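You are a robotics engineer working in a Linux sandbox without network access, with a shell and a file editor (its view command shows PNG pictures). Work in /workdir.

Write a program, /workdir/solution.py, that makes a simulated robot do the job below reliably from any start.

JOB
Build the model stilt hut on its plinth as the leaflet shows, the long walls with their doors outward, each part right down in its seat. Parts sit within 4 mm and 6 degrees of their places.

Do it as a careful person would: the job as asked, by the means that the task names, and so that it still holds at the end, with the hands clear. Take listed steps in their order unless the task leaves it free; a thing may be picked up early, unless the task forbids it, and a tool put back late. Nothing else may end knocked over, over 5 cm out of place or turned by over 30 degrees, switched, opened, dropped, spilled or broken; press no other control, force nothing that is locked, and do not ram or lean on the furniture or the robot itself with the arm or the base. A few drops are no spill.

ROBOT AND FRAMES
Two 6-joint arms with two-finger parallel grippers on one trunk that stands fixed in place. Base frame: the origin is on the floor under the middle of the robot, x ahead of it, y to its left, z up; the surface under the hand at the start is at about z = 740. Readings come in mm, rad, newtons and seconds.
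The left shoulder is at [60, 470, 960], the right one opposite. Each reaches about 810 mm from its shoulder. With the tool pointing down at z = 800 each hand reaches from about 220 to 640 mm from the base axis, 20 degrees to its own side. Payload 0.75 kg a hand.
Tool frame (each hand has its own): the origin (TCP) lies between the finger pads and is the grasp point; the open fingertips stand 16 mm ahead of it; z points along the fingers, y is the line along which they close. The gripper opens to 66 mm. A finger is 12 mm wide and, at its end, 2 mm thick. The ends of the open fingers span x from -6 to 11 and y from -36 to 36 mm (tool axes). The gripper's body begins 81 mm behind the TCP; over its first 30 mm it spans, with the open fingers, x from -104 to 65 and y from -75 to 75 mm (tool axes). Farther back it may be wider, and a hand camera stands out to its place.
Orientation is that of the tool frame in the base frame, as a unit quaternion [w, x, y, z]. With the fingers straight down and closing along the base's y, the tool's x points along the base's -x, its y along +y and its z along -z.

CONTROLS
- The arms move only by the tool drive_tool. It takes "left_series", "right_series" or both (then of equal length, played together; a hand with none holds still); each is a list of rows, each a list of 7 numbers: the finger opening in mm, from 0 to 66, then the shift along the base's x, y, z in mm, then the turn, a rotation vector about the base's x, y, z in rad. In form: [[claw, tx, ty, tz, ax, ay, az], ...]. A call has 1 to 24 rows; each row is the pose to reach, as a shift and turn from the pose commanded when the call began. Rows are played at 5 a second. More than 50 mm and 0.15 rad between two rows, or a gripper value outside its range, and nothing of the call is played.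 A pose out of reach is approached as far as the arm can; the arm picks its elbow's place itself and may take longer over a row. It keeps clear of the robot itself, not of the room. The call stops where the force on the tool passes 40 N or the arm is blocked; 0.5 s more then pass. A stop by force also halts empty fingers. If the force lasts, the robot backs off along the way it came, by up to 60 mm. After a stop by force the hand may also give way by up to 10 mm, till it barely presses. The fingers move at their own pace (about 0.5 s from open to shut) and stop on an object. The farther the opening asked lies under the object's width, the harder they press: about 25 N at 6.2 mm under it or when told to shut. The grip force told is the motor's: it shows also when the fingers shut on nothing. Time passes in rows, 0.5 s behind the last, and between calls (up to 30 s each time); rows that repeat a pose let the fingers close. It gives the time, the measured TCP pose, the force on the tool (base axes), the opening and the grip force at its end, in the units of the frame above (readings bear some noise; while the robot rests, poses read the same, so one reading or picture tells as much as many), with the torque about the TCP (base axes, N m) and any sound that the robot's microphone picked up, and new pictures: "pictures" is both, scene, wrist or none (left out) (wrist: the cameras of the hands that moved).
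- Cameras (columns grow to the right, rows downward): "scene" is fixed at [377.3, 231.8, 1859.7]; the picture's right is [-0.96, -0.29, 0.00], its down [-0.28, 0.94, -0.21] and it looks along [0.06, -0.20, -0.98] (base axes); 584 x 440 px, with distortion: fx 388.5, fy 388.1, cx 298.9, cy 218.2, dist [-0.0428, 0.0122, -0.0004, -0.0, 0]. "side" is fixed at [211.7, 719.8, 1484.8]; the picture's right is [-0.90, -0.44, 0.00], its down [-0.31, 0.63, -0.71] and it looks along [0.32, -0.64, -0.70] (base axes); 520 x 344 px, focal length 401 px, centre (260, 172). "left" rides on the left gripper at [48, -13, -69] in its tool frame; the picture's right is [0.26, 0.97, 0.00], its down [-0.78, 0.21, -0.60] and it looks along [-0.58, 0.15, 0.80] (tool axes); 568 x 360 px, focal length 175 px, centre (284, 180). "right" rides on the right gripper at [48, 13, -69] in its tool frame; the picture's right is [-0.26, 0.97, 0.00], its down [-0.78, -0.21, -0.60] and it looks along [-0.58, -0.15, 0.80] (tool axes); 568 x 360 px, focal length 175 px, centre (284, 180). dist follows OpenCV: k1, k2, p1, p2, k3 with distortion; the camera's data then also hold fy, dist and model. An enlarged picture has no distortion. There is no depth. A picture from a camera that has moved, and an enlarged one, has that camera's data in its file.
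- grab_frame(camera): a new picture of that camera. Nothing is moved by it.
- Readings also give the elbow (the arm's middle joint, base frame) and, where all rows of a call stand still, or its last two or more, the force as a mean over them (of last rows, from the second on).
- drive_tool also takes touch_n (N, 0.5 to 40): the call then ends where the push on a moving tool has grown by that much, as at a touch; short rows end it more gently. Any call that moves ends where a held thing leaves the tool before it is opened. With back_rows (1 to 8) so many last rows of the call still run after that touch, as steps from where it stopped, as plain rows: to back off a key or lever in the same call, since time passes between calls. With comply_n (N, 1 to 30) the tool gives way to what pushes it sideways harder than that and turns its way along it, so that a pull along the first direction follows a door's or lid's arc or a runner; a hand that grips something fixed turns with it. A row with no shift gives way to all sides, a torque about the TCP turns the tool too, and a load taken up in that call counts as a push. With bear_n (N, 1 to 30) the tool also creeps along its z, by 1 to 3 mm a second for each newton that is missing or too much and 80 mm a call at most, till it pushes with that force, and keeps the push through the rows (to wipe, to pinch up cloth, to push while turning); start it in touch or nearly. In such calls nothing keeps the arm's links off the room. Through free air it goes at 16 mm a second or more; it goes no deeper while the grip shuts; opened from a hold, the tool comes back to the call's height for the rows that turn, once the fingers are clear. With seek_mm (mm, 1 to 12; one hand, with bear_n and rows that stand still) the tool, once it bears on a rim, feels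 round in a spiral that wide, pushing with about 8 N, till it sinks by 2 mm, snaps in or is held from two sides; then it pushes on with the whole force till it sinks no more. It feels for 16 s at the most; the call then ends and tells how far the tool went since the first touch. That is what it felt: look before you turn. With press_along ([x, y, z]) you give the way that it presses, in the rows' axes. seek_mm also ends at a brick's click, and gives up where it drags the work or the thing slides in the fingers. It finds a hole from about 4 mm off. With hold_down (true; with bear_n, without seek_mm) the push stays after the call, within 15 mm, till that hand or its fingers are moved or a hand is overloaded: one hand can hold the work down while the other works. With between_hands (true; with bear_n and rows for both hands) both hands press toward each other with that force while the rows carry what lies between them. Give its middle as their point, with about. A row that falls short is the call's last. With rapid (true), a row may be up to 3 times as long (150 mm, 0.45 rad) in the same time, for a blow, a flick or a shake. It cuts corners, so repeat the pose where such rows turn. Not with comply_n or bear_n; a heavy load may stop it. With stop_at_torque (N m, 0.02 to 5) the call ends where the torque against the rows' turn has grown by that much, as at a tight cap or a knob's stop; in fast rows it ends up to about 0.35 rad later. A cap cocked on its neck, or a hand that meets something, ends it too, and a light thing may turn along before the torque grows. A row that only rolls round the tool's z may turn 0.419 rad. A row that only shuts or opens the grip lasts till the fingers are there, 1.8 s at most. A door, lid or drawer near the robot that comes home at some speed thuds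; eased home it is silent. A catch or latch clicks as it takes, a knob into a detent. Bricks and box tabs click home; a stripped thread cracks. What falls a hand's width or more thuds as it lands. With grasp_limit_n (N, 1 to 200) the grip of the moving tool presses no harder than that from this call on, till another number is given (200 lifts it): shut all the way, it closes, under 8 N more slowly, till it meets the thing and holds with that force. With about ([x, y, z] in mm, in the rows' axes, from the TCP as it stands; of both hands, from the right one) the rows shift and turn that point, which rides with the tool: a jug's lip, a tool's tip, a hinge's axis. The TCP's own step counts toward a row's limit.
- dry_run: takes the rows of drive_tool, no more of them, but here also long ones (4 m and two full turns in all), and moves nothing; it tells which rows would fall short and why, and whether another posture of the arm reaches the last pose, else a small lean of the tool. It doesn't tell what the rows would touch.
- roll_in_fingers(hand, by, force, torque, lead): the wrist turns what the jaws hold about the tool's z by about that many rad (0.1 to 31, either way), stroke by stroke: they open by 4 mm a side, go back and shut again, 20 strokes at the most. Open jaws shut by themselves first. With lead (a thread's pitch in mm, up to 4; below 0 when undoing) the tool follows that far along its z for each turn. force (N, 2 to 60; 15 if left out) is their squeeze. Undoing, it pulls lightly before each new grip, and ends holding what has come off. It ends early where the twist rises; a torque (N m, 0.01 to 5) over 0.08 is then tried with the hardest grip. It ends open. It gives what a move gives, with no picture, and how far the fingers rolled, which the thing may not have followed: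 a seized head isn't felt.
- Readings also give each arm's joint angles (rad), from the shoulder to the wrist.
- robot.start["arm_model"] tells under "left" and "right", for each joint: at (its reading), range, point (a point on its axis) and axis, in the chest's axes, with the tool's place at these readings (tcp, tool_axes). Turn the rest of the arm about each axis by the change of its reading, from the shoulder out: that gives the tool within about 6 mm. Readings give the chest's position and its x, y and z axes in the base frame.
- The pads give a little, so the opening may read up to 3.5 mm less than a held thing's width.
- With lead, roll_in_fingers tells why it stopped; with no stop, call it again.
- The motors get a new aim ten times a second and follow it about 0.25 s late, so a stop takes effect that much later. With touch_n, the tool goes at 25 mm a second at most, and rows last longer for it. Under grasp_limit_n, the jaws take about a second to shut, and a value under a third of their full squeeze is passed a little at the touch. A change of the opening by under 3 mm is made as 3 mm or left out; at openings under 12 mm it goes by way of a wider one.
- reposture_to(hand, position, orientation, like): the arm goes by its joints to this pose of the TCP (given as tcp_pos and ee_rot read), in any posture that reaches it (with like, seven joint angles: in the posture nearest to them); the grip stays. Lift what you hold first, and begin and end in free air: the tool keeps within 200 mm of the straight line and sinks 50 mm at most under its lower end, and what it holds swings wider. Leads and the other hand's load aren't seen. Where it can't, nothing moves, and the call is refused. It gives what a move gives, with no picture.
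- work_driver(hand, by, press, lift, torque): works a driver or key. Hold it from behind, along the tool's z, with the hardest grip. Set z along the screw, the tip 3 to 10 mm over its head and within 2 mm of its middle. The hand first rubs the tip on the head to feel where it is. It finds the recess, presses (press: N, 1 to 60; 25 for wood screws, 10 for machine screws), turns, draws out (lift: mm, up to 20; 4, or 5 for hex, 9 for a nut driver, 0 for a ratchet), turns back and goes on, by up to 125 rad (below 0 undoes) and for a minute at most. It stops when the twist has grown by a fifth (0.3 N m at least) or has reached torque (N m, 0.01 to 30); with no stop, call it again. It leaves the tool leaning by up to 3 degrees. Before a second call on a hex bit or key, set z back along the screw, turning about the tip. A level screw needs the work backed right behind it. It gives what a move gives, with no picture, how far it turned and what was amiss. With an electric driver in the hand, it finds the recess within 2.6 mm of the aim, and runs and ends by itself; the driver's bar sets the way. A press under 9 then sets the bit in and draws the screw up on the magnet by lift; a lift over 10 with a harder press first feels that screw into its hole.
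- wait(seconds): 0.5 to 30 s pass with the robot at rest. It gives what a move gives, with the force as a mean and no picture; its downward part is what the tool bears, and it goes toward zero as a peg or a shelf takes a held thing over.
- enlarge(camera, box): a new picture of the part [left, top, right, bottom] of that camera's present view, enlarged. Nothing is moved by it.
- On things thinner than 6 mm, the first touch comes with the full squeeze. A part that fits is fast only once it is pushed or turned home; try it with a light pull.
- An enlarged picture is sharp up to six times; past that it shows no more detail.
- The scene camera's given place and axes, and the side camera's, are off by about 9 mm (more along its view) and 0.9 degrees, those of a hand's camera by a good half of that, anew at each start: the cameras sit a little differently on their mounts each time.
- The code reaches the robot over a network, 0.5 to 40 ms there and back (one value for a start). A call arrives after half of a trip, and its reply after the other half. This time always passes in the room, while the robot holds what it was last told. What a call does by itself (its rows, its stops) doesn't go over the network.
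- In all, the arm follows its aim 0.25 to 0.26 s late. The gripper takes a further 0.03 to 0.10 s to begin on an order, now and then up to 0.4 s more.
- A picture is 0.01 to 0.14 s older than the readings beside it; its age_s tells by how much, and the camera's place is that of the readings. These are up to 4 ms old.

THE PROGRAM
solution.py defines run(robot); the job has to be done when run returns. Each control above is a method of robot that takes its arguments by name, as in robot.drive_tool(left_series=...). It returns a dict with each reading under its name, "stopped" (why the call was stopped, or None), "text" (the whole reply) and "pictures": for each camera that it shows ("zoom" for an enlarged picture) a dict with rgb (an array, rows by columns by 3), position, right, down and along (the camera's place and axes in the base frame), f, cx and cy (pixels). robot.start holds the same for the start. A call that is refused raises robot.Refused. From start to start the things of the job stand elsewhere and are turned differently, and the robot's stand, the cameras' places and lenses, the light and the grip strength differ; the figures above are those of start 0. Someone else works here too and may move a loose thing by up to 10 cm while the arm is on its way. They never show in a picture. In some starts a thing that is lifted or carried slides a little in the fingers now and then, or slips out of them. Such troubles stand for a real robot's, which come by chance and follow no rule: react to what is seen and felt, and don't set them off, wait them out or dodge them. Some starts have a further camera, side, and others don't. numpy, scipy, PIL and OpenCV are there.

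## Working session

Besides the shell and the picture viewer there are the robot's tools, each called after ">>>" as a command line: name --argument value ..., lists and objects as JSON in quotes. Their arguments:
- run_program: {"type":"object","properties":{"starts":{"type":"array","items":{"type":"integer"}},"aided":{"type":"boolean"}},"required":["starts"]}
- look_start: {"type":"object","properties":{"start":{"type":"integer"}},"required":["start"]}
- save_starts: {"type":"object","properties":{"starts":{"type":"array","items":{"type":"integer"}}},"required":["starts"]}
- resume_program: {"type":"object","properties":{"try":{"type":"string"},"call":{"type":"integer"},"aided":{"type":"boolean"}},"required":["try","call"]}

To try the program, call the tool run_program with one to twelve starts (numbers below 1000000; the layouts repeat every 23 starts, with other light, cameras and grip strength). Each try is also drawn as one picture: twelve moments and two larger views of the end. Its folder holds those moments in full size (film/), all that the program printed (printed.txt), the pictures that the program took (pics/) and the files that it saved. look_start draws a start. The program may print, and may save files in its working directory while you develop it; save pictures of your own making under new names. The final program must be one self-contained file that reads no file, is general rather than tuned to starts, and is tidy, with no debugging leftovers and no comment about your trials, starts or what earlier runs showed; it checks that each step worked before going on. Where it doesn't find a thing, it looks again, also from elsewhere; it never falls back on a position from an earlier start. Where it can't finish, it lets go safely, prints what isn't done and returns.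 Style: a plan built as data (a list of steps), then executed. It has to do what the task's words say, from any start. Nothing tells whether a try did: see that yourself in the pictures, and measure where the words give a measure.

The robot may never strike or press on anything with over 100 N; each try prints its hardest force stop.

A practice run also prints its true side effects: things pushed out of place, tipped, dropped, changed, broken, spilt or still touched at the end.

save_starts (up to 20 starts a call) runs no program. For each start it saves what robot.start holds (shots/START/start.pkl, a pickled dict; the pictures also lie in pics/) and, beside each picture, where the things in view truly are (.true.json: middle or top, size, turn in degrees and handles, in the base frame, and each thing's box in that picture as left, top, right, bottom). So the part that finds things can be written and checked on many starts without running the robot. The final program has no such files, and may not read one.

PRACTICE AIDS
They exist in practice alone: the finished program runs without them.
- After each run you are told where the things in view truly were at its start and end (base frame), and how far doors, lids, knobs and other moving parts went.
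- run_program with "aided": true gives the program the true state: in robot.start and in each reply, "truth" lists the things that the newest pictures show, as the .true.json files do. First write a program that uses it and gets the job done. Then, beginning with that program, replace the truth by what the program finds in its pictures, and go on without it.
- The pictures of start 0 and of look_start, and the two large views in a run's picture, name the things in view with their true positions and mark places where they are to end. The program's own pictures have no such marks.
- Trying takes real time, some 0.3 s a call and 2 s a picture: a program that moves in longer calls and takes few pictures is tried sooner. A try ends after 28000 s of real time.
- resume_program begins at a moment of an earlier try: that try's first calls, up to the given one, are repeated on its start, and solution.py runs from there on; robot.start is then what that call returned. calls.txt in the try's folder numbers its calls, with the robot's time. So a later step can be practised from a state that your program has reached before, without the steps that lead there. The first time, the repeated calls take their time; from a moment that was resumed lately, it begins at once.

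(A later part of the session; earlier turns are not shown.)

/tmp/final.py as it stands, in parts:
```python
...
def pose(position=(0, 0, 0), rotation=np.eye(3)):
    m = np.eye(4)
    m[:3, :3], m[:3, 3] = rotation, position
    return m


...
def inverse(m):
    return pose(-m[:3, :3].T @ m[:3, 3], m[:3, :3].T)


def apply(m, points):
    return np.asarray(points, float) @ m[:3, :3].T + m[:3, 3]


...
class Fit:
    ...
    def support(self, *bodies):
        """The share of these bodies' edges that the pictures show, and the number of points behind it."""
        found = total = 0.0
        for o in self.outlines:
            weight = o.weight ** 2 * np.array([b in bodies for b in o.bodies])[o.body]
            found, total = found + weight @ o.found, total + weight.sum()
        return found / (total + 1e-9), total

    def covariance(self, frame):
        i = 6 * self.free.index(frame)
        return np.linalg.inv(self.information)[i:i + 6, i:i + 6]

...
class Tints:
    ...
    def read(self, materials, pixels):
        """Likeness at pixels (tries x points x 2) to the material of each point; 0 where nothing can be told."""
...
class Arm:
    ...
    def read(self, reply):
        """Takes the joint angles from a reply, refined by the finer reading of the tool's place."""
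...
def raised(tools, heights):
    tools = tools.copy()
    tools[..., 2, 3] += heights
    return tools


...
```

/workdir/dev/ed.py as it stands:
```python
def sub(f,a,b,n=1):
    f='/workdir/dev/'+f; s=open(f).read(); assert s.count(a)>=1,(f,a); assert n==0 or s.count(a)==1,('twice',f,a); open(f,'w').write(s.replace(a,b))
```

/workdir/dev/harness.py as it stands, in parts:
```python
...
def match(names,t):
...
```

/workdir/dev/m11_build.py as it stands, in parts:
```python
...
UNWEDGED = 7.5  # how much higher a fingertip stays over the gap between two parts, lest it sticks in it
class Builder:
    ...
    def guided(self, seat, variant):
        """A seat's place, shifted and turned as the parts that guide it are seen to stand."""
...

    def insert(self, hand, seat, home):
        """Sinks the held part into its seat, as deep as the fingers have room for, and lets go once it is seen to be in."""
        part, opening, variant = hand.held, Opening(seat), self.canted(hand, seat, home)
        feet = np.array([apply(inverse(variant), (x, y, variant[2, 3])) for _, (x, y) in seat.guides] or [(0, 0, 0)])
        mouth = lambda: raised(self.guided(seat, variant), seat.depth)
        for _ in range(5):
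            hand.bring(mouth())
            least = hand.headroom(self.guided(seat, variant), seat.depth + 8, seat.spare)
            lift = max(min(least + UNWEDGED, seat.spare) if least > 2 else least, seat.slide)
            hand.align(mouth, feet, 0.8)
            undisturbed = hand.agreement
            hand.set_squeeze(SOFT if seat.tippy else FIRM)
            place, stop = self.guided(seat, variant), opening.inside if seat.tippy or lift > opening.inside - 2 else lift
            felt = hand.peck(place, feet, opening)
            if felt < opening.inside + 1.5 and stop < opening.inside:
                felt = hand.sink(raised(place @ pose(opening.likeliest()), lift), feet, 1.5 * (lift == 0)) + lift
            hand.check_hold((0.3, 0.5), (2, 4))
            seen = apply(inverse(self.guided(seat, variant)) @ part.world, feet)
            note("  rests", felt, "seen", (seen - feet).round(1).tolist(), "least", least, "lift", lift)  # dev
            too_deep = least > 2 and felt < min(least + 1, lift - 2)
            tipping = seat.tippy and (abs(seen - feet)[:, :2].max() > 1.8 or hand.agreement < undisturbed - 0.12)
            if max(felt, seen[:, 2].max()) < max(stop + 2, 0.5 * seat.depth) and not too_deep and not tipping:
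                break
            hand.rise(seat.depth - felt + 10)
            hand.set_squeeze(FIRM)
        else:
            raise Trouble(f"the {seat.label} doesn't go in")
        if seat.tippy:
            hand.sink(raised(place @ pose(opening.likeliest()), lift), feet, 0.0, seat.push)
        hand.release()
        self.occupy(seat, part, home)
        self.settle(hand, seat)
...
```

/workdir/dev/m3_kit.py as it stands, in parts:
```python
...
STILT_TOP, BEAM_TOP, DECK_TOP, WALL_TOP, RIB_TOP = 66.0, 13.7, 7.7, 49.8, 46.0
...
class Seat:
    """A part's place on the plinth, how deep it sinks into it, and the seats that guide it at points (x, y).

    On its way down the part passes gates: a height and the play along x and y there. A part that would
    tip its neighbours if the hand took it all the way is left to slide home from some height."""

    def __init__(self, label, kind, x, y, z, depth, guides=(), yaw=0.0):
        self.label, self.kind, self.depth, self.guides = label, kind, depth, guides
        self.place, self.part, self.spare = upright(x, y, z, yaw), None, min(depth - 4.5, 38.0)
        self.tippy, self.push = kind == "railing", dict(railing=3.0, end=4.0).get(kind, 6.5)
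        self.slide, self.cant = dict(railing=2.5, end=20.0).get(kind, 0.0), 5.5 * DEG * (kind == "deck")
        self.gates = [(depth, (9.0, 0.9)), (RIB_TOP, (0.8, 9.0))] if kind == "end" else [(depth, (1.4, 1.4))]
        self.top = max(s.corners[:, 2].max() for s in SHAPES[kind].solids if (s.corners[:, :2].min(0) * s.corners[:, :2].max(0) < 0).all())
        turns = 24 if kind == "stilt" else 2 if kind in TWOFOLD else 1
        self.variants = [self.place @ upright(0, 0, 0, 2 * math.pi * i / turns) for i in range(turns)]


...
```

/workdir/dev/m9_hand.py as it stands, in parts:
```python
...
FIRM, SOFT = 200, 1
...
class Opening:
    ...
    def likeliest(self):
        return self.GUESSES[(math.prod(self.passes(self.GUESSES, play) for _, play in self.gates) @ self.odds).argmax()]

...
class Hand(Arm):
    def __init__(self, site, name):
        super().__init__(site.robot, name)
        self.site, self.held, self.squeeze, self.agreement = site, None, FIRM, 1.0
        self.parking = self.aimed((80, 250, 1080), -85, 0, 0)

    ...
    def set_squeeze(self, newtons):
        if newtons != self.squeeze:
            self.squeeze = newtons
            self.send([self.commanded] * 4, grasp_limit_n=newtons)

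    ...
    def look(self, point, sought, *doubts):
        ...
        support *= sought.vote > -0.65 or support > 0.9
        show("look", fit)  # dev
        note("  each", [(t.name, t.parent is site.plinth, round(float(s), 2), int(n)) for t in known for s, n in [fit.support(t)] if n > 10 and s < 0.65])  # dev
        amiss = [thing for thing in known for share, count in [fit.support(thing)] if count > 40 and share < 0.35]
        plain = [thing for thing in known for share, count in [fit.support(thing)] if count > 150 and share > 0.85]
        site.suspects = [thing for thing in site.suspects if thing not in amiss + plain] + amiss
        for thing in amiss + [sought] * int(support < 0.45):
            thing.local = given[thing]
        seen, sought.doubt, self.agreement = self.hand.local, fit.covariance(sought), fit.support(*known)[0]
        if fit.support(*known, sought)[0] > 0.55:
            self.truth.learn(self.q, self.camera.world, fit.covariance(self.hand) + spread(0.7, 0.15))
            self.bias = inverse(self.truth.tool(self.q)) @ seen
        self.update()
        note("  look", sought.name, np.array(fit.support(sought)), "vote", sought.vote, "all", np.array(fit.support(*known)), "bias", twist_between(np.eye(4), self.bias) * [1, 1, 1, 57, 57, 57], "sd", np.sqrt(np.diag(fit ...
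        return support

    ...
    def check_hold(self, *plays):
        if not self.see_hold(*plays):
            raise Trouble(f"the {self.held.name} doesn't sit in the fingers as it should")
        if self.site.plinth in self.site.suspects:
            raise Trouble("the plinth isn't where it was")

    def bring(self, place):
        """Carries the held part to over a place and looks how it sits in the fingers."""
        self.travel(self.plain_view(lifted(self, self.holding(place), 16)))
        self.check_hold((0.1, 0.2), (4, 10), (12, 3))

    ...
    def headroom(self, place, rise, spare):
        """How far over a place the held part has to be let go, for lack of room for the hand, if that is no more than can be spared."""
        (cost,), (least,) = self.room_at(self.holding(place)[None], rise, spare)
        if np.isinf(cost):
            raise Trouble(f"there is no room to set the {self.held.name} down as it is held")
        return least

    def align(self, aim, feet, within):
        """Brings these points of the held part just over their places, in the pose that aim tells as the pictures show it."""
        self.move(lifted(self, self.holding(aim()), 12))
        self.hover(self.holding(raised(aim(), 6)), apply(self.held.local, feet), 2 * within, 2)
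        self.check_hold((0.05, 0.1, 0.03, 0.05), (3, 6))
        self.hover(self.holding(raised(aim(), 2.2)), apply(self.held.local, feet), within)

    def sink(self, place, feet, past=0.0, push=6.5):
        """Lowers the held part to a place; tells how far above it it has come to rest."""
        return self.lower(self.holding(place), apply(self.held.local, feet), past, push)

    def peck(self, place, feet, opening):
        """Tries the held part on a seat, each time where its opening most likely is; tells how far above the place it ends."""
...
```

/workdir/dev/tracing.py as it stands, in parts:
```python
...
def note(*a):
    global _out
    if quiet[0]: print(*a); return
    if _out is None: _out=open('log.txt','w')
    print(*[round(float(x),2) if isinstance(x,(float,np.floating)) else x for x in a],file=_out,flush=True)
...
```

```bash
cd /workdir && cp dev/runner.py solution.py; echo '{"cap":6000}' > dev/cfg.json; cat dev/runner.py; grep -n "STEP 17" runs/088_start289/log.txt; awk '/STEP 17/{f=1} f{print; n++} n>130{exit}' runs/088_start289/log.txt | grep -v "votes\|  each" | cut -c1-230 | head -110
```

```text
import sys; sys.path.insert(0,'/workdir/dev')
from m11_build import *
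import harness, traceback, os, json
def run(robot):
    cfg=json.load(open('/workdir/dev/cfg.json'))
    import tracing,time; tracing.T0=time.time()
    if robot.start['t']>0 and cfg.get('probe'):
        r=robot.start; print({k:v for k,v in r.items() if k.startswith(cfg['probe']+'_') or k=='t'}); print(r['text'][-300:] if 'sound' in r['text'] or 'thud' in r['text'] else '')
        t=robot.grab_frame(camera=cfg['probe']); t=robot.grab_frame(camera='scene')['truth']; t=t['things'] if isinstance(t,dict) else t
        for th in t:
            if th['centre'][2]>775 or 'wall' in th['name']: print(th['name'],th['centre'],th.get('tilt'))
        return
    robot=harness.Counting(robot); first=0
    if robot.start['t']>0:
        name,first=harness.match(cfg['runs'],robot.start['t']); note('resumed',name,first)
        b,robot.n=harness.load(robot,'/workdir/runs/%s/ck%02d.pkl'%(name,first))
        if 'steps' in cfg: cfg['last']=first+cfg['steps']
    else: b=Builder(robot)
    robot.builder=b; robot.chaos=cfg.get('chaos'); robot.cap=cfg.get('cap',9000)
    if 'perch' in cfg:
        import perch; perch.install(b,robot,cfg['perch'])
    plan=make_plan(b)
    for i,step in list(enumerate(plan))[first:cfg.get('last',99)]:
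        harness.save(robot,(b,robot.n),'ck%02d.pkl'%i); note('STEP',i,step.title.replace(' ','_')[-12:],'call',robot.n)
        try:
            if not carry_out(b,step): note('TROUBLE gave up'); print('gave up',step.title); carry_out(b,plan[-1]); break
        except Exception: note(traceback.format_exc()); print('crash'); break
905:STEP 17 art_12_(end) call 656
STEP 17 art_12_(end) call 656
== left end wall right cost 3.5 tilt 46.0 at [ 0.   -4.37 50.4 ]   t 681.7
  alone 0.86 [-1.53  0.42  0.01 -0.    0.01  0.47]
  alone 0.86 [-1.53  0.43  0.   -0.    0.01  0.49]
  alone 0.85 [-1.53  0.43  0.   -0.    0.01  0.47]
  alone 0.86 [-1.72  0.24  0.07  0.54  0.25  0.3 ]
  #92 look t807
  look end [  0.87 127.08] vote -0.25 all [  0.89 719.8 ] bias [ 0.23  0.11  0.61  0.   -0.16 -0.08] sd [0.7  0.69 0.05 0.05 0.05 0.31]
  hover 1.69 7.66
  hover 0.25 3.23
  hover 0.51 -0.57
  alone 0.83 [-0.14  1.01  0.01  0.    0.01  0.11]
  alone 0.83 [-0.14  1.01  0.01  0.    0.01  0.11]
  alone 0.83 [-0.14  1.04  0.01  0.    0.01  0.13]
  alone 0.85 [-0.28  0.63  0.25  0.06  0.11  0.04]
  #93 look t810
  look end [  0.85 144.04] vote -0.09 all [  0.88 637.6 ] bias [ 0.06  0.05  0.75 -0.01 -0.07 -0.02] sd [0.66 0.69 0.05 0.05 0.05 0.3 ]
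  hover 0.82 5.04
  hover 1.38 1.28
  lower 5.28 [ 1.87 -1.37  5.69] [ 0.09 -0.46 -0.55] [-1.1  0.2  3.8] None
  lower 2.28 [ 1.2  -1.54  1.68] [ 0.06 -0.33 -0.55] [-2.3 -0.4  3.4] None
  lower -0.0 [-0.83  0.14 -2.2 ] [ 0.36 -0.25  0.04] [-3.1  0.6  4.9] None
  gripped 13.0 13.9 [ 1.72  0.28  1.26  0.   -0.01  0.  ]
  view [0. 0. 0.] 18
  alone 0.84 [ 0.06  0.71 -0.35  0.49 -0.19  0.73]
  alone 0.83 [ 0.08  0.74 -0.45  0.26 -0.16  0.77]
  alone 0.83 [ 0.08  0.73 -0.46  0.22 -0.15  0.77]
  #94 look t823
  look end [  0.83 211.2 ] vote 0.75 all [  0.78 802.52] bias [ 0.62 -0.75  0.36  0.09 -0.03  0.03] sd [0.09 0.2  0.21 0.49 0.2  0.24]
  in hand [ 0.04  0.67 -0.32  0.52 -0.15  0.62]
  hover 0.5 -1.64
  hover 0.83 0.82
  alone 0.84 [ 0.    0.02 -0.    0.   -0.01  0.1 ]
  alone 0.84 [ 0.    0.03 -0.    0.02 -0.02  0.13]
  #95 look t826
  look end [  0.84 219.96] vote 0.81 all [  0.81 838.84] bias [ 0.91 -0.81  0.5   0.07 -0.    0.01] sd [0.07 0.15 0.17 0.39 0.15 0.18]
  in hand [ 0.03  0.68 -0.32  0.51 -0.14  0.7 ]
  hover 0.94 -0.56
  hover 1.37 -0.63
  hover 0.82 -0.71
  hover 0.86 -1.25
  lower 4.95 [0.39 0.34 6.24] [-0.12  0.42  0.15] [6.4 8.6 4.1] None
  lower 1.95 [1.51 0.28 5.75] [-0.09  0.02  0.06] [3.9 6.3 5. ] None
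  lower -0.0 [ 3.36 -0.23  2.65] [ 0.08 -0.37  0.17] [10.5 15.3  6.2] None
  lower -1.5 [ 3.71 -0.49  1.33] [ 0.04 -0.3   0.53] [11.2 15.2  6.6] None
  lower -3.0 [ 2.94 -0.63 -0.68] [-0.03 -0.1   0.64] [ 8.8 12.7  5.1] None
  peck [0. 0.] [ 1.07  2.83 42.12] 42.11
  lower 19.11 [ 1.77 -0.61 21.28] [0.01 0.27 0.63] [2.1 1.4 2.8] None
  lower 16.11 [ 1.68 -0.47 21.29] [0.01 0.27 0.66] [-0.2 -0.1  5.7] None
  lower 13.11 [ 1.92 -0.04 17.15] [0.35 0.15 0.57] [6.6 7.9 5.8] None
  lower 10.11 [ 1.92 -0.13 15.53] [0.44 0.16 0.49] [-1.5 -3.7  5.9] None
  lower 7.11 [ 1.71 -0.22 13.03] [0.41 0.14 0.53] [4.  6.3 5.9] None
  lower 4.11 [-0.97 -0.49  5.2 ] [0.31 1.03 0.42] [-2.3 -3.6  2.7] None
  lower 1.11 [-0.53 -0.18  1.31] [0.11 1.09 0.36] [-10.2 -15.7  -0.1] None
  lower -0.39 [-0.6  -0.31 -0.01] [0.13 1.09 0.34] [2.9 4.1 1.9] None
  alone 0.49 [ 0.42 -0.13 -0.21 -0.04 -0.21 -0.31]
  alone 0.54 [ 0.11 -7.73 -2.07 -5.12 -0.08 -0.1 ]
  #96 look t867
  look end [  0.45 114.32] vote 0.76 all [   0.34 1430.96] bias [ 0.91 -0.81  0.5   0.07 -0.    0.01] sd [0.14 0.46 0.26 0.57 0.24 0.21]
  in hand [ 0.39  0.52 -0.42  0.38 -0.3   0.45]
  rests 20.08 seen [[0.8, -1.2, 20.5], [0.7, -1.2, 19.3]] least 11.81 lift 20.0
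! call 703 drive_tool None | right joints allow a turn about the tool's z of: [1.92, -4.014] / heard: thud
  alone 0.94 [-0.37 -0.19  0.33  0.53  0.7   0.44]
  #97 look t882
  look end [  0.95 146.76] vote 0.81 all [   0.48 1210.24] bias [ 0.91 -0.81  0.5   0.07 -0.    0.01] sd [0.37 0.6  0.42 0.38 0.44 0.36]
  seated 0.95 [-0.32 -0.09  0.25  0.44  0.53  0.19]
== suspect front long wall
  alone 0.17 [-0.9   1.56  0.16 -2.11  0.44 -0.24]
  alone 0.2 [-1.31 -1.14  4.46 -4.15  1.2   1.05]
  alone 0.19 [-5.41  2.23 -0.82 -2.8   7.64  5.41]
  #98 look t885
  look wall [  0.18 883.72] vote -0.86 all [  0.89 737.8 ] bias [0. 0. 0. 0. 0. 0.] sd [0.3  0.3  0.33 0.31 0.37 0.3 ]
  seated 0.0 [0. 0. 0. 0. 0. 0.]
TROUBLE the front long wall has left its seat
  plinth 1.14 [ 0.45  1.02 -0.06  0.2  -0.02 -0.08]
  #99 review t896
== examine wall [514.4  -30.37 833.55]
  alone 0.18 [ 1.2   1.21 -0.01 -0.    0.   -1.01]
  alone 0.19 [ 9.35  5.56 -0.03 -0.01  0.   -2.76]
  alone 0.18 [-11.46   0.81  -0.     0.     0.    -0.32]
  alone 0.22 [ 5.4   3.97 -2.52 -5.72  6.72  4.86]
  #100 look t901
  look wall [  0.19 999.4 ] vote -0.9 all [  0.89 725.2 ] bias [0. 0. 0. 0. 0. 0.] sd [0.63 0.64 0.05 0.05 0.05 0.3 ]
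  refuted
== examine end [546.77 -68.56 833.81]
  alone 0.9 [-0.11 -1.01  0.02 -0.02  0.01 -0.12]
  alone 0.9 [-0.11 -1.02  0.02 -0.02  0.01 -0.13]
  alone 0.9 [-0.11 -1.02  0.01 -0.02  0.01 -0.12]
  alone 0.92 [-0.3  -1.23  0.37 -0.89 -0.08 -0.41]
  #101 look t904
  look end [  0.91 319.32] vote 0.71 all [  0.81 857.52] bias [ 0.18  0.05  0.02 -0.11  0.11 -0.05] sd [0.67 0.66 0.05 0.05 0.05 0.37]
== examine end [538.18  15.74 833.41]
  alone 0.89 [0.7  0.48 0.01 0.02 0.02 0.91]
  alone 0.9 [0.7  0.5  0.01 0.02 0.02 0.96]
  alone 0.9 [0.7  0.49 0.01 0.02 0.02 0.92]
  alone 0.93 [0.44 0.47 0.63 0.85 0.14 0.81]
  #102 look t911
  look end [  0.91 294.24] vote 0.83 all [  0.84 799.52] bias [ 0.35 -0.17  0.49  0.16  0.2  -0.07] sd [0.66 0.68 0.05 0.05 0.05 0.35]
wall [(1.49, 460, -36, 773, 90, 'r'), (1.0, 458, -36, 773, 90, 'r'), (0.81, 444, -38, 793, 0, 'r')]
  #103 review t923
== RELAY end right cost 4.27 tilt 23.0 at [ 0.    4.97 26.76]   t 770.3
  alone 0.93 [-0.11  0.6   0.    0.    0.01 -0.65]
  #104 look t937
  look end [  0.94 165.56] vote 0.8 all [   0.89 1167.96] bias [ 0.75 -0.43  0.39  0.03 -0.07 -0.06] sd [0.61 0.62 0.05 0.05 0.05 0.44]
  hover 0.6 4.58
  hover 1.05 1.95
  hover 0.13 -1.77
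  hover 0.26 0.59
  alone 0.93 [-0.11 -0.11  0.   -0.    0.01 -0.12]
```

```bash
cd /workdir && cat dev/t68.py; python3 dev/t68.py 083 088 2>&1 | tail -60
```

```text
"end wall insertions: lateral drift while passing the mouth, and what the look after says"
import glob,re,sys
import numpy as np
rows=[]
for f in sorted(sum((glob.glob('runs/%s*/log.txt'%a) for a in sys.argv[1:]),[])):
    L=open(f).read().split('\n'); cur=None; seq=[]; pk=[]
    for i,l in enumerate(L):
        if l.startswith('== '): cur=l; seq=[]; pk=[]; last=None
        if cur and 'end wall' in cur and ' cost ' in cur:
            m=re.match(r'  lower (\S+) \[\s*(\S+)\s+(\S+)\s+(\S+?)\s*\]',l)
            if m: seq.append([float(x) for x in m.groups()])
            if l.startswith('  hover') : seq=[]
            if l.startswith('  peck'): pk.append((np.array(seq),l)); seq=[]
            m=re.match(r'  look end \[\s*(\S+)\s+(\S+?)\s*\] vote \S+ all \[\s*(\S+)',l)
            if m: before,last=last,(float(m[1]),float(m[3]))
            m=re.match(r'  in hand \[(.*)\]',l)
            if m: ih=np.array(m[1].split(),float)
            m=re.match(r'  rests (\S+) seen (.*) least (\S+) lift (\S+)',l)
            if m:
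                d=max((np.hypot(s[:,1],s[:,2]).max() for s,_ in pk if len(s)),default=0)
                rows.append((f.split('/')[1],len(pk),round(d,1),before,last,np.abs(ih[3:]).max().round(1),m[1],cur.split('tilt')[1][:5])); pk=[]
print(len(rows),np.percentile([r[2] for r in rows],[50,75,90,97]))
for r in rows:
    if r[1]>1 or r[2]>2.3 or r[4][0]<0.65 or r[4][1]<r[3][1]-0.12 or r[5]>4: print(r)
51 [1.2  1.5  1.7  2.15]
('083_start263', 2, np.float64(1.1), (0.98, 0.83), (0.99, 0.79), np.float64(0.6), '18.41', ' 32.0')
('083_start267', 2, np.float64(1.5), (0.82, 0.92), (0.92, 0.91), np.float64(0.9), '19.55', ' 12.0')
('083_start270', 2, np.float64(1.5), (0.94, 0.92), (0.98, 0.87), np.float64(1.5), '17.48', ' 51.0')
('083_start275', 2, np.float64(1.2), (0.88, 0.86), (0.91, 0.88), np.float64(0.7), '21.91', ' 40.0')
('088_start289', 1, np.float64(3.7), (0.84, 0.81), (0.45, 0.34), np.float64(0.4), '20.08', ' 46.0')
('088_start293', 2, np.float64(1.1), (0.94, 0.88), (0.98, 0.88), np.float64(0.4), '21.35', ' 51.0')
('088_start296', 2, np.float64(1.4), (0.95, 0.88), (0.98, 0.85), np.float64(0.5), '20.56', ' 40.0')
```

```bash
cd /workdir && cat > dev/t70.py <<'E'
"support of the held part and of the rest: at the last look before the insertion and after it"
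import glob,re,sys,collections
import numpy as np
rows=collections.defaultdict(list)
for f in sorted(sum((glob.glob('runs/%s*/log.txt'%a) for a in sys.argv[1:]),[])):
    L=open(f).read().split('\n'); last=None
    for i,l in enumerate(L):
        m=re.match(r'  look (\w+) \[\s*(\S+)\s+(\S+?)\s*\] vote \S+ all \[\s*(\S+)',l)
        if m: before,last,kind=last,(float(m[2]),float(m[4])),m[1]
        m=re.match(r'  rests (\S+) seen (.*) least (\S+) lift (\S+)',l)
        if m:
            s=np.array(eval(m[2])); rows[kind].append((f.split('/')[1],i,before,last,float(abs(s[:,:2]).max()),float(m[1])))
for k,v in rows.items():
    d=np.array([(r[2][0]-r[3][0],r[2][1]-r[3][1],r[4]) for r in v])
    print(k,len(v),np.percentile(d,[50,95,99],axis=0).T.round(2).tolist())
    for r in v:
        if r[2][0]-r[3][0]>0.2 or r[2][1]-r[3][1]>0.25 or r[4]>3: print('   ',r)
E
python3 dev/t70.py 080 081 083 088
```

```text
stilt 201 [[0.1, 0.24, 0.31], [0.01, 0.06, 0.1], [1.1, 2.2, 3.0]]
    ('080_start210', 330, (0.97, 0.95), (0.66, 0.91), 0.5, 0.13)
    ('080_start214', 102, (0.98, 0.97), (0.67, 0.96), 1.4, -1.16)
    ('080_start217', 469, (0.88, 0.93), (0.64, 0.89), 1.8, 0.07)
    ('080_start222', 381, (0.94, 0.88), (0.67, 0.9), 0.6, 0.2)
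    ('080_start227', 168, (0.99, 0.95), (0.78, 0.91), 1.0, -0.24)
    ('080_start227', 230, (0.98, 0.95), (0.77, 0.87), 1.3, -0.29)
    ('081_start230', 359, (0.86, 0.94), (0.65, 0.93), 0.8, -0.32)
    ('081_start234', 300, (0.89, 0.92), (0.64, 0.88), 0.6, 0.2)
    ('081_start243', 374, (0.99, 0.92), (0.77, 0.84), 1.2, -0.6)
    ('081_start249', 558, (0.91, 0.96), (0.68, 0.93), 1.6, -2.81)
    ('083_start256', 316, (0.93, 0.94), (0.62, 0.94), 0.8, 0.08)
    ('083_start260', 242, (0.88, 0.92), (0.65, 0.91), 1.2, -0.46)
    ('083_start263', 524, (0.92, 0.93), (0.7, 0.91), 1.3, 0.07)
    ('083_start267', 260, (0.96, 0.93), (0.71, 0.91), 0.6, -1.01)
    ('083_start270', 390, (0.93, 0.92), (0.71, 0.91), 1.6, -0.54)
    ('083_start271', 132, (0.99, 0.98), (0.73, 0.97), 1.9, -0.16)
    ('083_start271', 201, (0.9, 0.97), (0.7, 0.98), 1.1, 0.46)
    ('083_start273', 112, (0.98, 0.97), (0.98, 0.96), 3.1, 16.84)
    ('088_start285', 470, (0.97, 0.92), (0.75, 0.87), 2.0, -0.57)
    ('088_start290', 261, (0.98, 0.91), (0.77, 0.9), 0.4, -1.04)
    ('088_start291', 257, (0.96, 0.97), (0.72, 0.97), 2.2, -0.31)
    ('088_start294', 124, (0.96, 0.97), (0.73, 0.96), 1.3, -0.26)
    ('088_start295', 722, (0.83, 0.92), (0.54, 0.92), 0.7, 13.23)
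    ('088_start295', 763, (0.86, 0.92), (0.55, 0.91), 1.1, -0.41)
    ('088_start296', 298, (0.92, 0.94), (0.91, 0.93), 3.3, 16.12)
beam 96 [[0.0, 0.04, 0.05], [0.0, 0.03, 0.04], [1.7, 3.15, 3.91]]
    ('083_start267', 513, (0.85, 0.96), (0.84, 0.93), 3.3, -0.04)
    ('083_start269', 443, (0.94, 0.94), (0.97, 0.94), 3.9, 0.05)
    ('088_start283', 464, (0.96, 0.96), (0.94, 0.97), 3.1, 0.58)
    ('088_start290', 529, (0.78, 0.94), (0.77, 0.92), 4.2, 0.42)
    ('088_start291', 533, (0.91, 0.94), (0.88, 0.92), 3.5, 0.32)
    ('088_start292', 432, (0.93, 0.97), (0.93, 0.96), 3.3, 0.38)
deck 103 [[0.0, 0.06, 0.09], [0.01, 0.08, 0.16], [0.7, 1.98, 2.1]]
wall 97 [[0.01, 0.06, 0.09], [0.0, 0.1, 0.16], [0.9, 1.7, 3.53]]
    ('080_start223', 668, (0.89, 0.83), (0.88, 0.78), 3.5, 1.42)
    ('088_start294', 727, (0.79, 0.94), (0.83, 0.78), 4.2, 1.03)
end 102 [[0.0, 0.11, 0.2], [0.0, 0.07, 0.26], [0.7, 1.69, 2.6]]
    ('080_start221', 918, (0.8, 0.8), (0.79, 0.54), 0.7, 20.23)
    ('088_start289', 974, (0.84, 0.81), (0.45, 0.34), 1.2, 20.08)
railing 107 [[0.0, 0.06, 0.08], [0.0, 0.02, 0.03], [0.6, 1.64, 1.99]]
    ('088_start285', 1254, (0.9, 0.82), (0.89, 0.83), 3.2, 11.97)
roof 92 [[-0.01, 0.04, 0.07], [0.01, 0.08, 0.11], [0.7, 1.9, 2.63]]
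    ('081_start236', 1214, (0.81, 0.85), (0.8, 0.74), 6.0, 0.37)
stairs 46 [[0.0, 0.04, 0.05], [-0.01, 0.04, 0.05], [0.7, 0.9, 1.05]]
boat 48 [[0.01, 0.06, 0.12], [-0.01, 0.01, 0.06], [0.5, 1.2, 2.46]]
flag 49 [[0.04, 0.08, 0.1], [-0.03, 0.06, 0.1], [0.6, 1.2, 2.02]]
```

```bash
cd /workdir && cat dev/ed.py && python3 - <<'E'
import sys; sys.path.insert(0,'dev')
from ed import sub
sub('m11_build.py','''    def insert(self, hand, seat, home):
''','''    def gauge(self, hand, seat, variant, feet, play):
        """Looks how high over its place the held part stands; infinitely high if it is out of line or has pushed others out of line."""
        undisturbed = hand.agreement
        hand.check_hold((0.3, 0.5), play)
        seen = apply(inverse(self.guided(seat, variant)) @ hand.held.world, feet)
        note("  gauge", (seen - feet).round(1).tolist(), undisturbed - hand.agreement)  # dev
        return seen[:, 2].max() if (np.r_[abs(seen - feet)[:, :2].max(), undisturbed - hand.agreement] < seat.leeway).all() else np.inf

    def insert(self, hand, seat, home):
''')
sub('m11_build.py','''        mouth = lambda: raised(self.guided(seat, variant), seat.depth)
        for _ in range(5):
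            hand.bring(mouth())
            least = hand.headroom(self.guided(seat, variant), seat.depth + 8, seat.spare)
            lift = max(min(least + UNWEDGED, seat.spare) if least > 2 else least, seat.slide)
            hand.align(mouth, feet, 0.8)
            undisturbed = hand.agreement
            hand.set_squeeze(SOFT if seat.tippy else FIRM)
            place, stop = self.guided(seat, variant), opening.inside if seat.tippy or lift > opening.inside - 2 else lift
            felt = hand.peck(place, feet, opening)
            if felt < opening.inside + 1.5 and stop < opening.inside:
                felt = hand.sink(raised(place @ pose(opening.likeliest()), lift), feet, 1.5 * (lift == 0)) + lift
            hand.check_hold((0.3, 0.5), (2, 4))
            seen = apply(inverse(self.guided(seat, variant)) @ part.world, feet)
            note("  rests", felt, "seen", (seen - feet).round(1).tolist(), "least", least, "lift", lift)  # dev
            too_deep = least > 2 and felt < min(least + 1, lift - 2)
            tipping = seat.tippy and (abs(seen - feet)[:, :2].max() > 1.8 or hand.agreement < undisturbed - 0.12)
            if max(felt, seen[:, 2].max()) < max(stop + 2, 0.5 * seat.depth) and not too_deep and not tipping:
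                break
''','''        mouth = lambda: raised(self.guided(seat, variant), seat.depth)
        for _ in range(5):
            hand.bring(mouth())
            least = hand.headroom(self.guided(seat, variant), seat.depth + 8, seat.spare)
            lift = max(min(least + UNWEDGED, seat.spare) if least > 2 else least, seat.slide)
            hand.align(mouth, feet, 0.8)
            hand.set_squeeze(SOFT if seat.tippy else FIRM)
            place, stop = self.guided(seat, variant), opening.inside if seat.tippy or lift > opening.inside - 2 else lift
            felt = hand.peck(place, feet, opening)
            if felt < opening.inside + 1.5 and stop < opening.inside:
                if not seat.slotted or self.gauge(hand, seat, variant, feet, (3, 12)) < opening.inside + 3:
                    felt = hand.sink(raised(self.guided(seat, variant) @ pose(opening.likeliest()), lift), feet, 1.5 * (lift == 0)) + lift
            seen = self.gauge(hand, seat, variant, feet, (2, 4))
            note("  rests", felt, "seen", seen, "least", least, "lift", lift)  # dev
            too_deep = least > 2 and felt < min(least + 1, lift - 2)
            if max(felt, seen) < max(stop + 2, 0.5 * seat.depth) and not too_deep:
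                break
''')
sub('m9_hand.py','''self.agreement = site, None, FIRM, 1.0''','''self.agreement = site, None, FIRM, np.ones(2)''')
sub('m9_hand.py','''fit.covariance(sought), fit.support(*known)[0]
''','''fit.covariance(sought), np.array([support, fit.support(*known)[0]])
''')
sub('m3_kit.py','''    tip its neighbours if the hand took it all the way is left to slide home from some height."""''','''    tip its neighbours if the hand took it all the way is left to slide home from some height. The leeway is how
    far it may be off sideways on its way in, and by how much its edges and those round it may agree less with the map."""''')
sub('m3_kit.py','''        self.tippy, self.push = kind == "railing", dict(railing=3.0, end=4.0).get(kind, 6.5)
''','''        self.tippy, self.slotted, self.push = kind == "railing", kind == "end", dict(railing=3.0, end=4.0).get(kind, 6.5)
        self.leeway = dict(railing=(1.8, 1.0, 0.12), end=(3.2, 0.25, 0.35)).get(kind, np.inf)
''')
sub('m3_kit.py','''(RIB_TOP, (0.8, 9.0))] if kind == "end" else''','''(RIB_TOP, (0.8, 9.0))] if self.slotted else''')
E
grep -n "agreement" dev/m*.py; cat dev/harness.py
```

```text
def sub(f,a,b,n=1):
    f='/workdir/dev/'+f; s=open(f).read(); assert s.count(a)>=1,(f,a); assert n==0 or s.count(a)==1,('twice',f,a); open(f,'w').write(s.replace(a,b))
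dev/m11_build.py:212:        undisturbed = hand.agreement
dev/m11_build.py:215:        note("  gauge", (seen - feet).round(1).tolist(), undisturbed - hand.agreement)  # dev
dev/m11_build.py:216:        return seen[:, 2].max() if (np.r_[abs(seen - feet)[:, :2].max(), undisturbed - hand.agreement] < seat.leeway).all() else np.inf
dev/m9_hand.py:48:        self.site, self.held, self.squeeze, self.agreement = site, None, FIRM, np.ones(2)
dev/m9_hand.py:237:        seen, sought.doubt, self.agreement = self.hand.local, fit.covariance(sought), np.array([support, fit.support(*known)[0]])
"dev runner with checkpoints"
import pickle, glob, os, traceback, time, json
import m3_kit, tracing
class P(pickle.Pickler):
    def persistent_id(s,o):
        if o is s.robot: return 'robot'
        for k,v in m3_kit.SHAPES.items():
            if o is v: return 'shape:'+k
class U(pickle.Unpickler):
    def persistent_load(s,i): return s.robot if i=='robot' else m3_kit.SHAPES[i[6:]]
def save(robot,obj,name):
    with open(name,'wb') as f: p=P(f); p.robot=robot; p.dump(obj)
def load(robot,name):
    with open(name,'rb') as f: u=U(f); u.robot=robot; return u.load()
class Counting:
    "wraps the robot, counts calls"
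    def __init__(s,robot,n=0): s._r=robot; s.n=n; s.start=robot.start; s.Refused=robot.Refused; s.truth=robot.start.get('truth')
    def __getattr__(s,k):
        f=getattr(s._r,k)
        def g(**a):
            if time.time()-tracing.T0>s.__dict__.get('cap',9000): raise RuntimeError('dev time cap')
            s.n+=1; r=spoil(s,k,f,a) or f(**a); record(s,k,a,r); s.truth=r.get('truth',s.truth)
            if r.get('stopped') or 'sound' in r.get('text','') or 'heard' in r.get('text',''): tracing.note('! call',s.n,k,repr(r.get('stopped')),'|',' / '.join(l for l in r['text'].split('\n') if not l.startswith(('left_','right_','chest','t:')))[:300])
            return r
        return g

def record(s,k,a,r):
    keep={n:(v.tolist() if hasattr(v,'tolist') else v) for n,v in r.items() if n.startswith(('left_','right_')) or n in('t','stopped')}
    b=getattr(s,'builder',None) if 'builder' in s.__dict__ else None
    st={h.name:dict(command=h.command.tolist(),slack=h.slack.state.tolist(),held=h.held and h.held.name) for h in b.hands} if b else None
    with open('calls.jsonl','a') as f: f.write(json.dumps([s.n,k,a,keep,st])+'\n')

def spoil(s,k,f,a):
    "practice only: lets go of a carried part in mid-travel, as a slip does"
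    c=s.__dict__.get('chaos')
    if not c or k!='drive_tool': return None
    key=next(x for x in a if x.endswith('_series')); h=next(h for h in s.builder.hands if key.startswith(h.name)); rows=a[key]
    if not h.held or sys._getframe(5).f_code.co_name!='travel' or len(rows)<9 or np.linalg.norm(rows[-1][1:3])<70: return None
    rnd=np.random.default_rng(int(h.reply['t']*10)+s.n+c.get('seed',0))
    if rnd.random()>c.get(h.held.name,c['p']): return None
    i=int(rnd.integers(3,min(13,len(rows)-4))); rows=[list(r) for r in rows[:i+4]]
    for r in rows[i:]: r[0]=min(66,h.width+14)
    f(**{key:rows}); s.n+=1
    r=f(**{key:[[0,0,0,0,0,0,0]]*3}); r['stopped']='CHAOS '+h.held.name
    return r
import sys, numpy as np
import m2_solid; m2_solid.Body.tumbled=False; m2_solid.Body.vote=0.0


def match(names,t):
    import re
    best=(1e9,)
    for n in names:
        times={int(l.split()[0]):float(l.split()[1]) for l in open('/workdir/runs/%s/calls.txt'%n) if l.split() and l.split()[0].isdigit()}
        for m in re.finditer(r'STEP (\d+) \S+ call (\d+)',open('/workdir/runs/%s/log.txt'%n).read()):
            if int(m[2]) in times: best=min(best,(abs(times[int(m[2])]-t),n,int(m[1])))
    return best[1:]
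```

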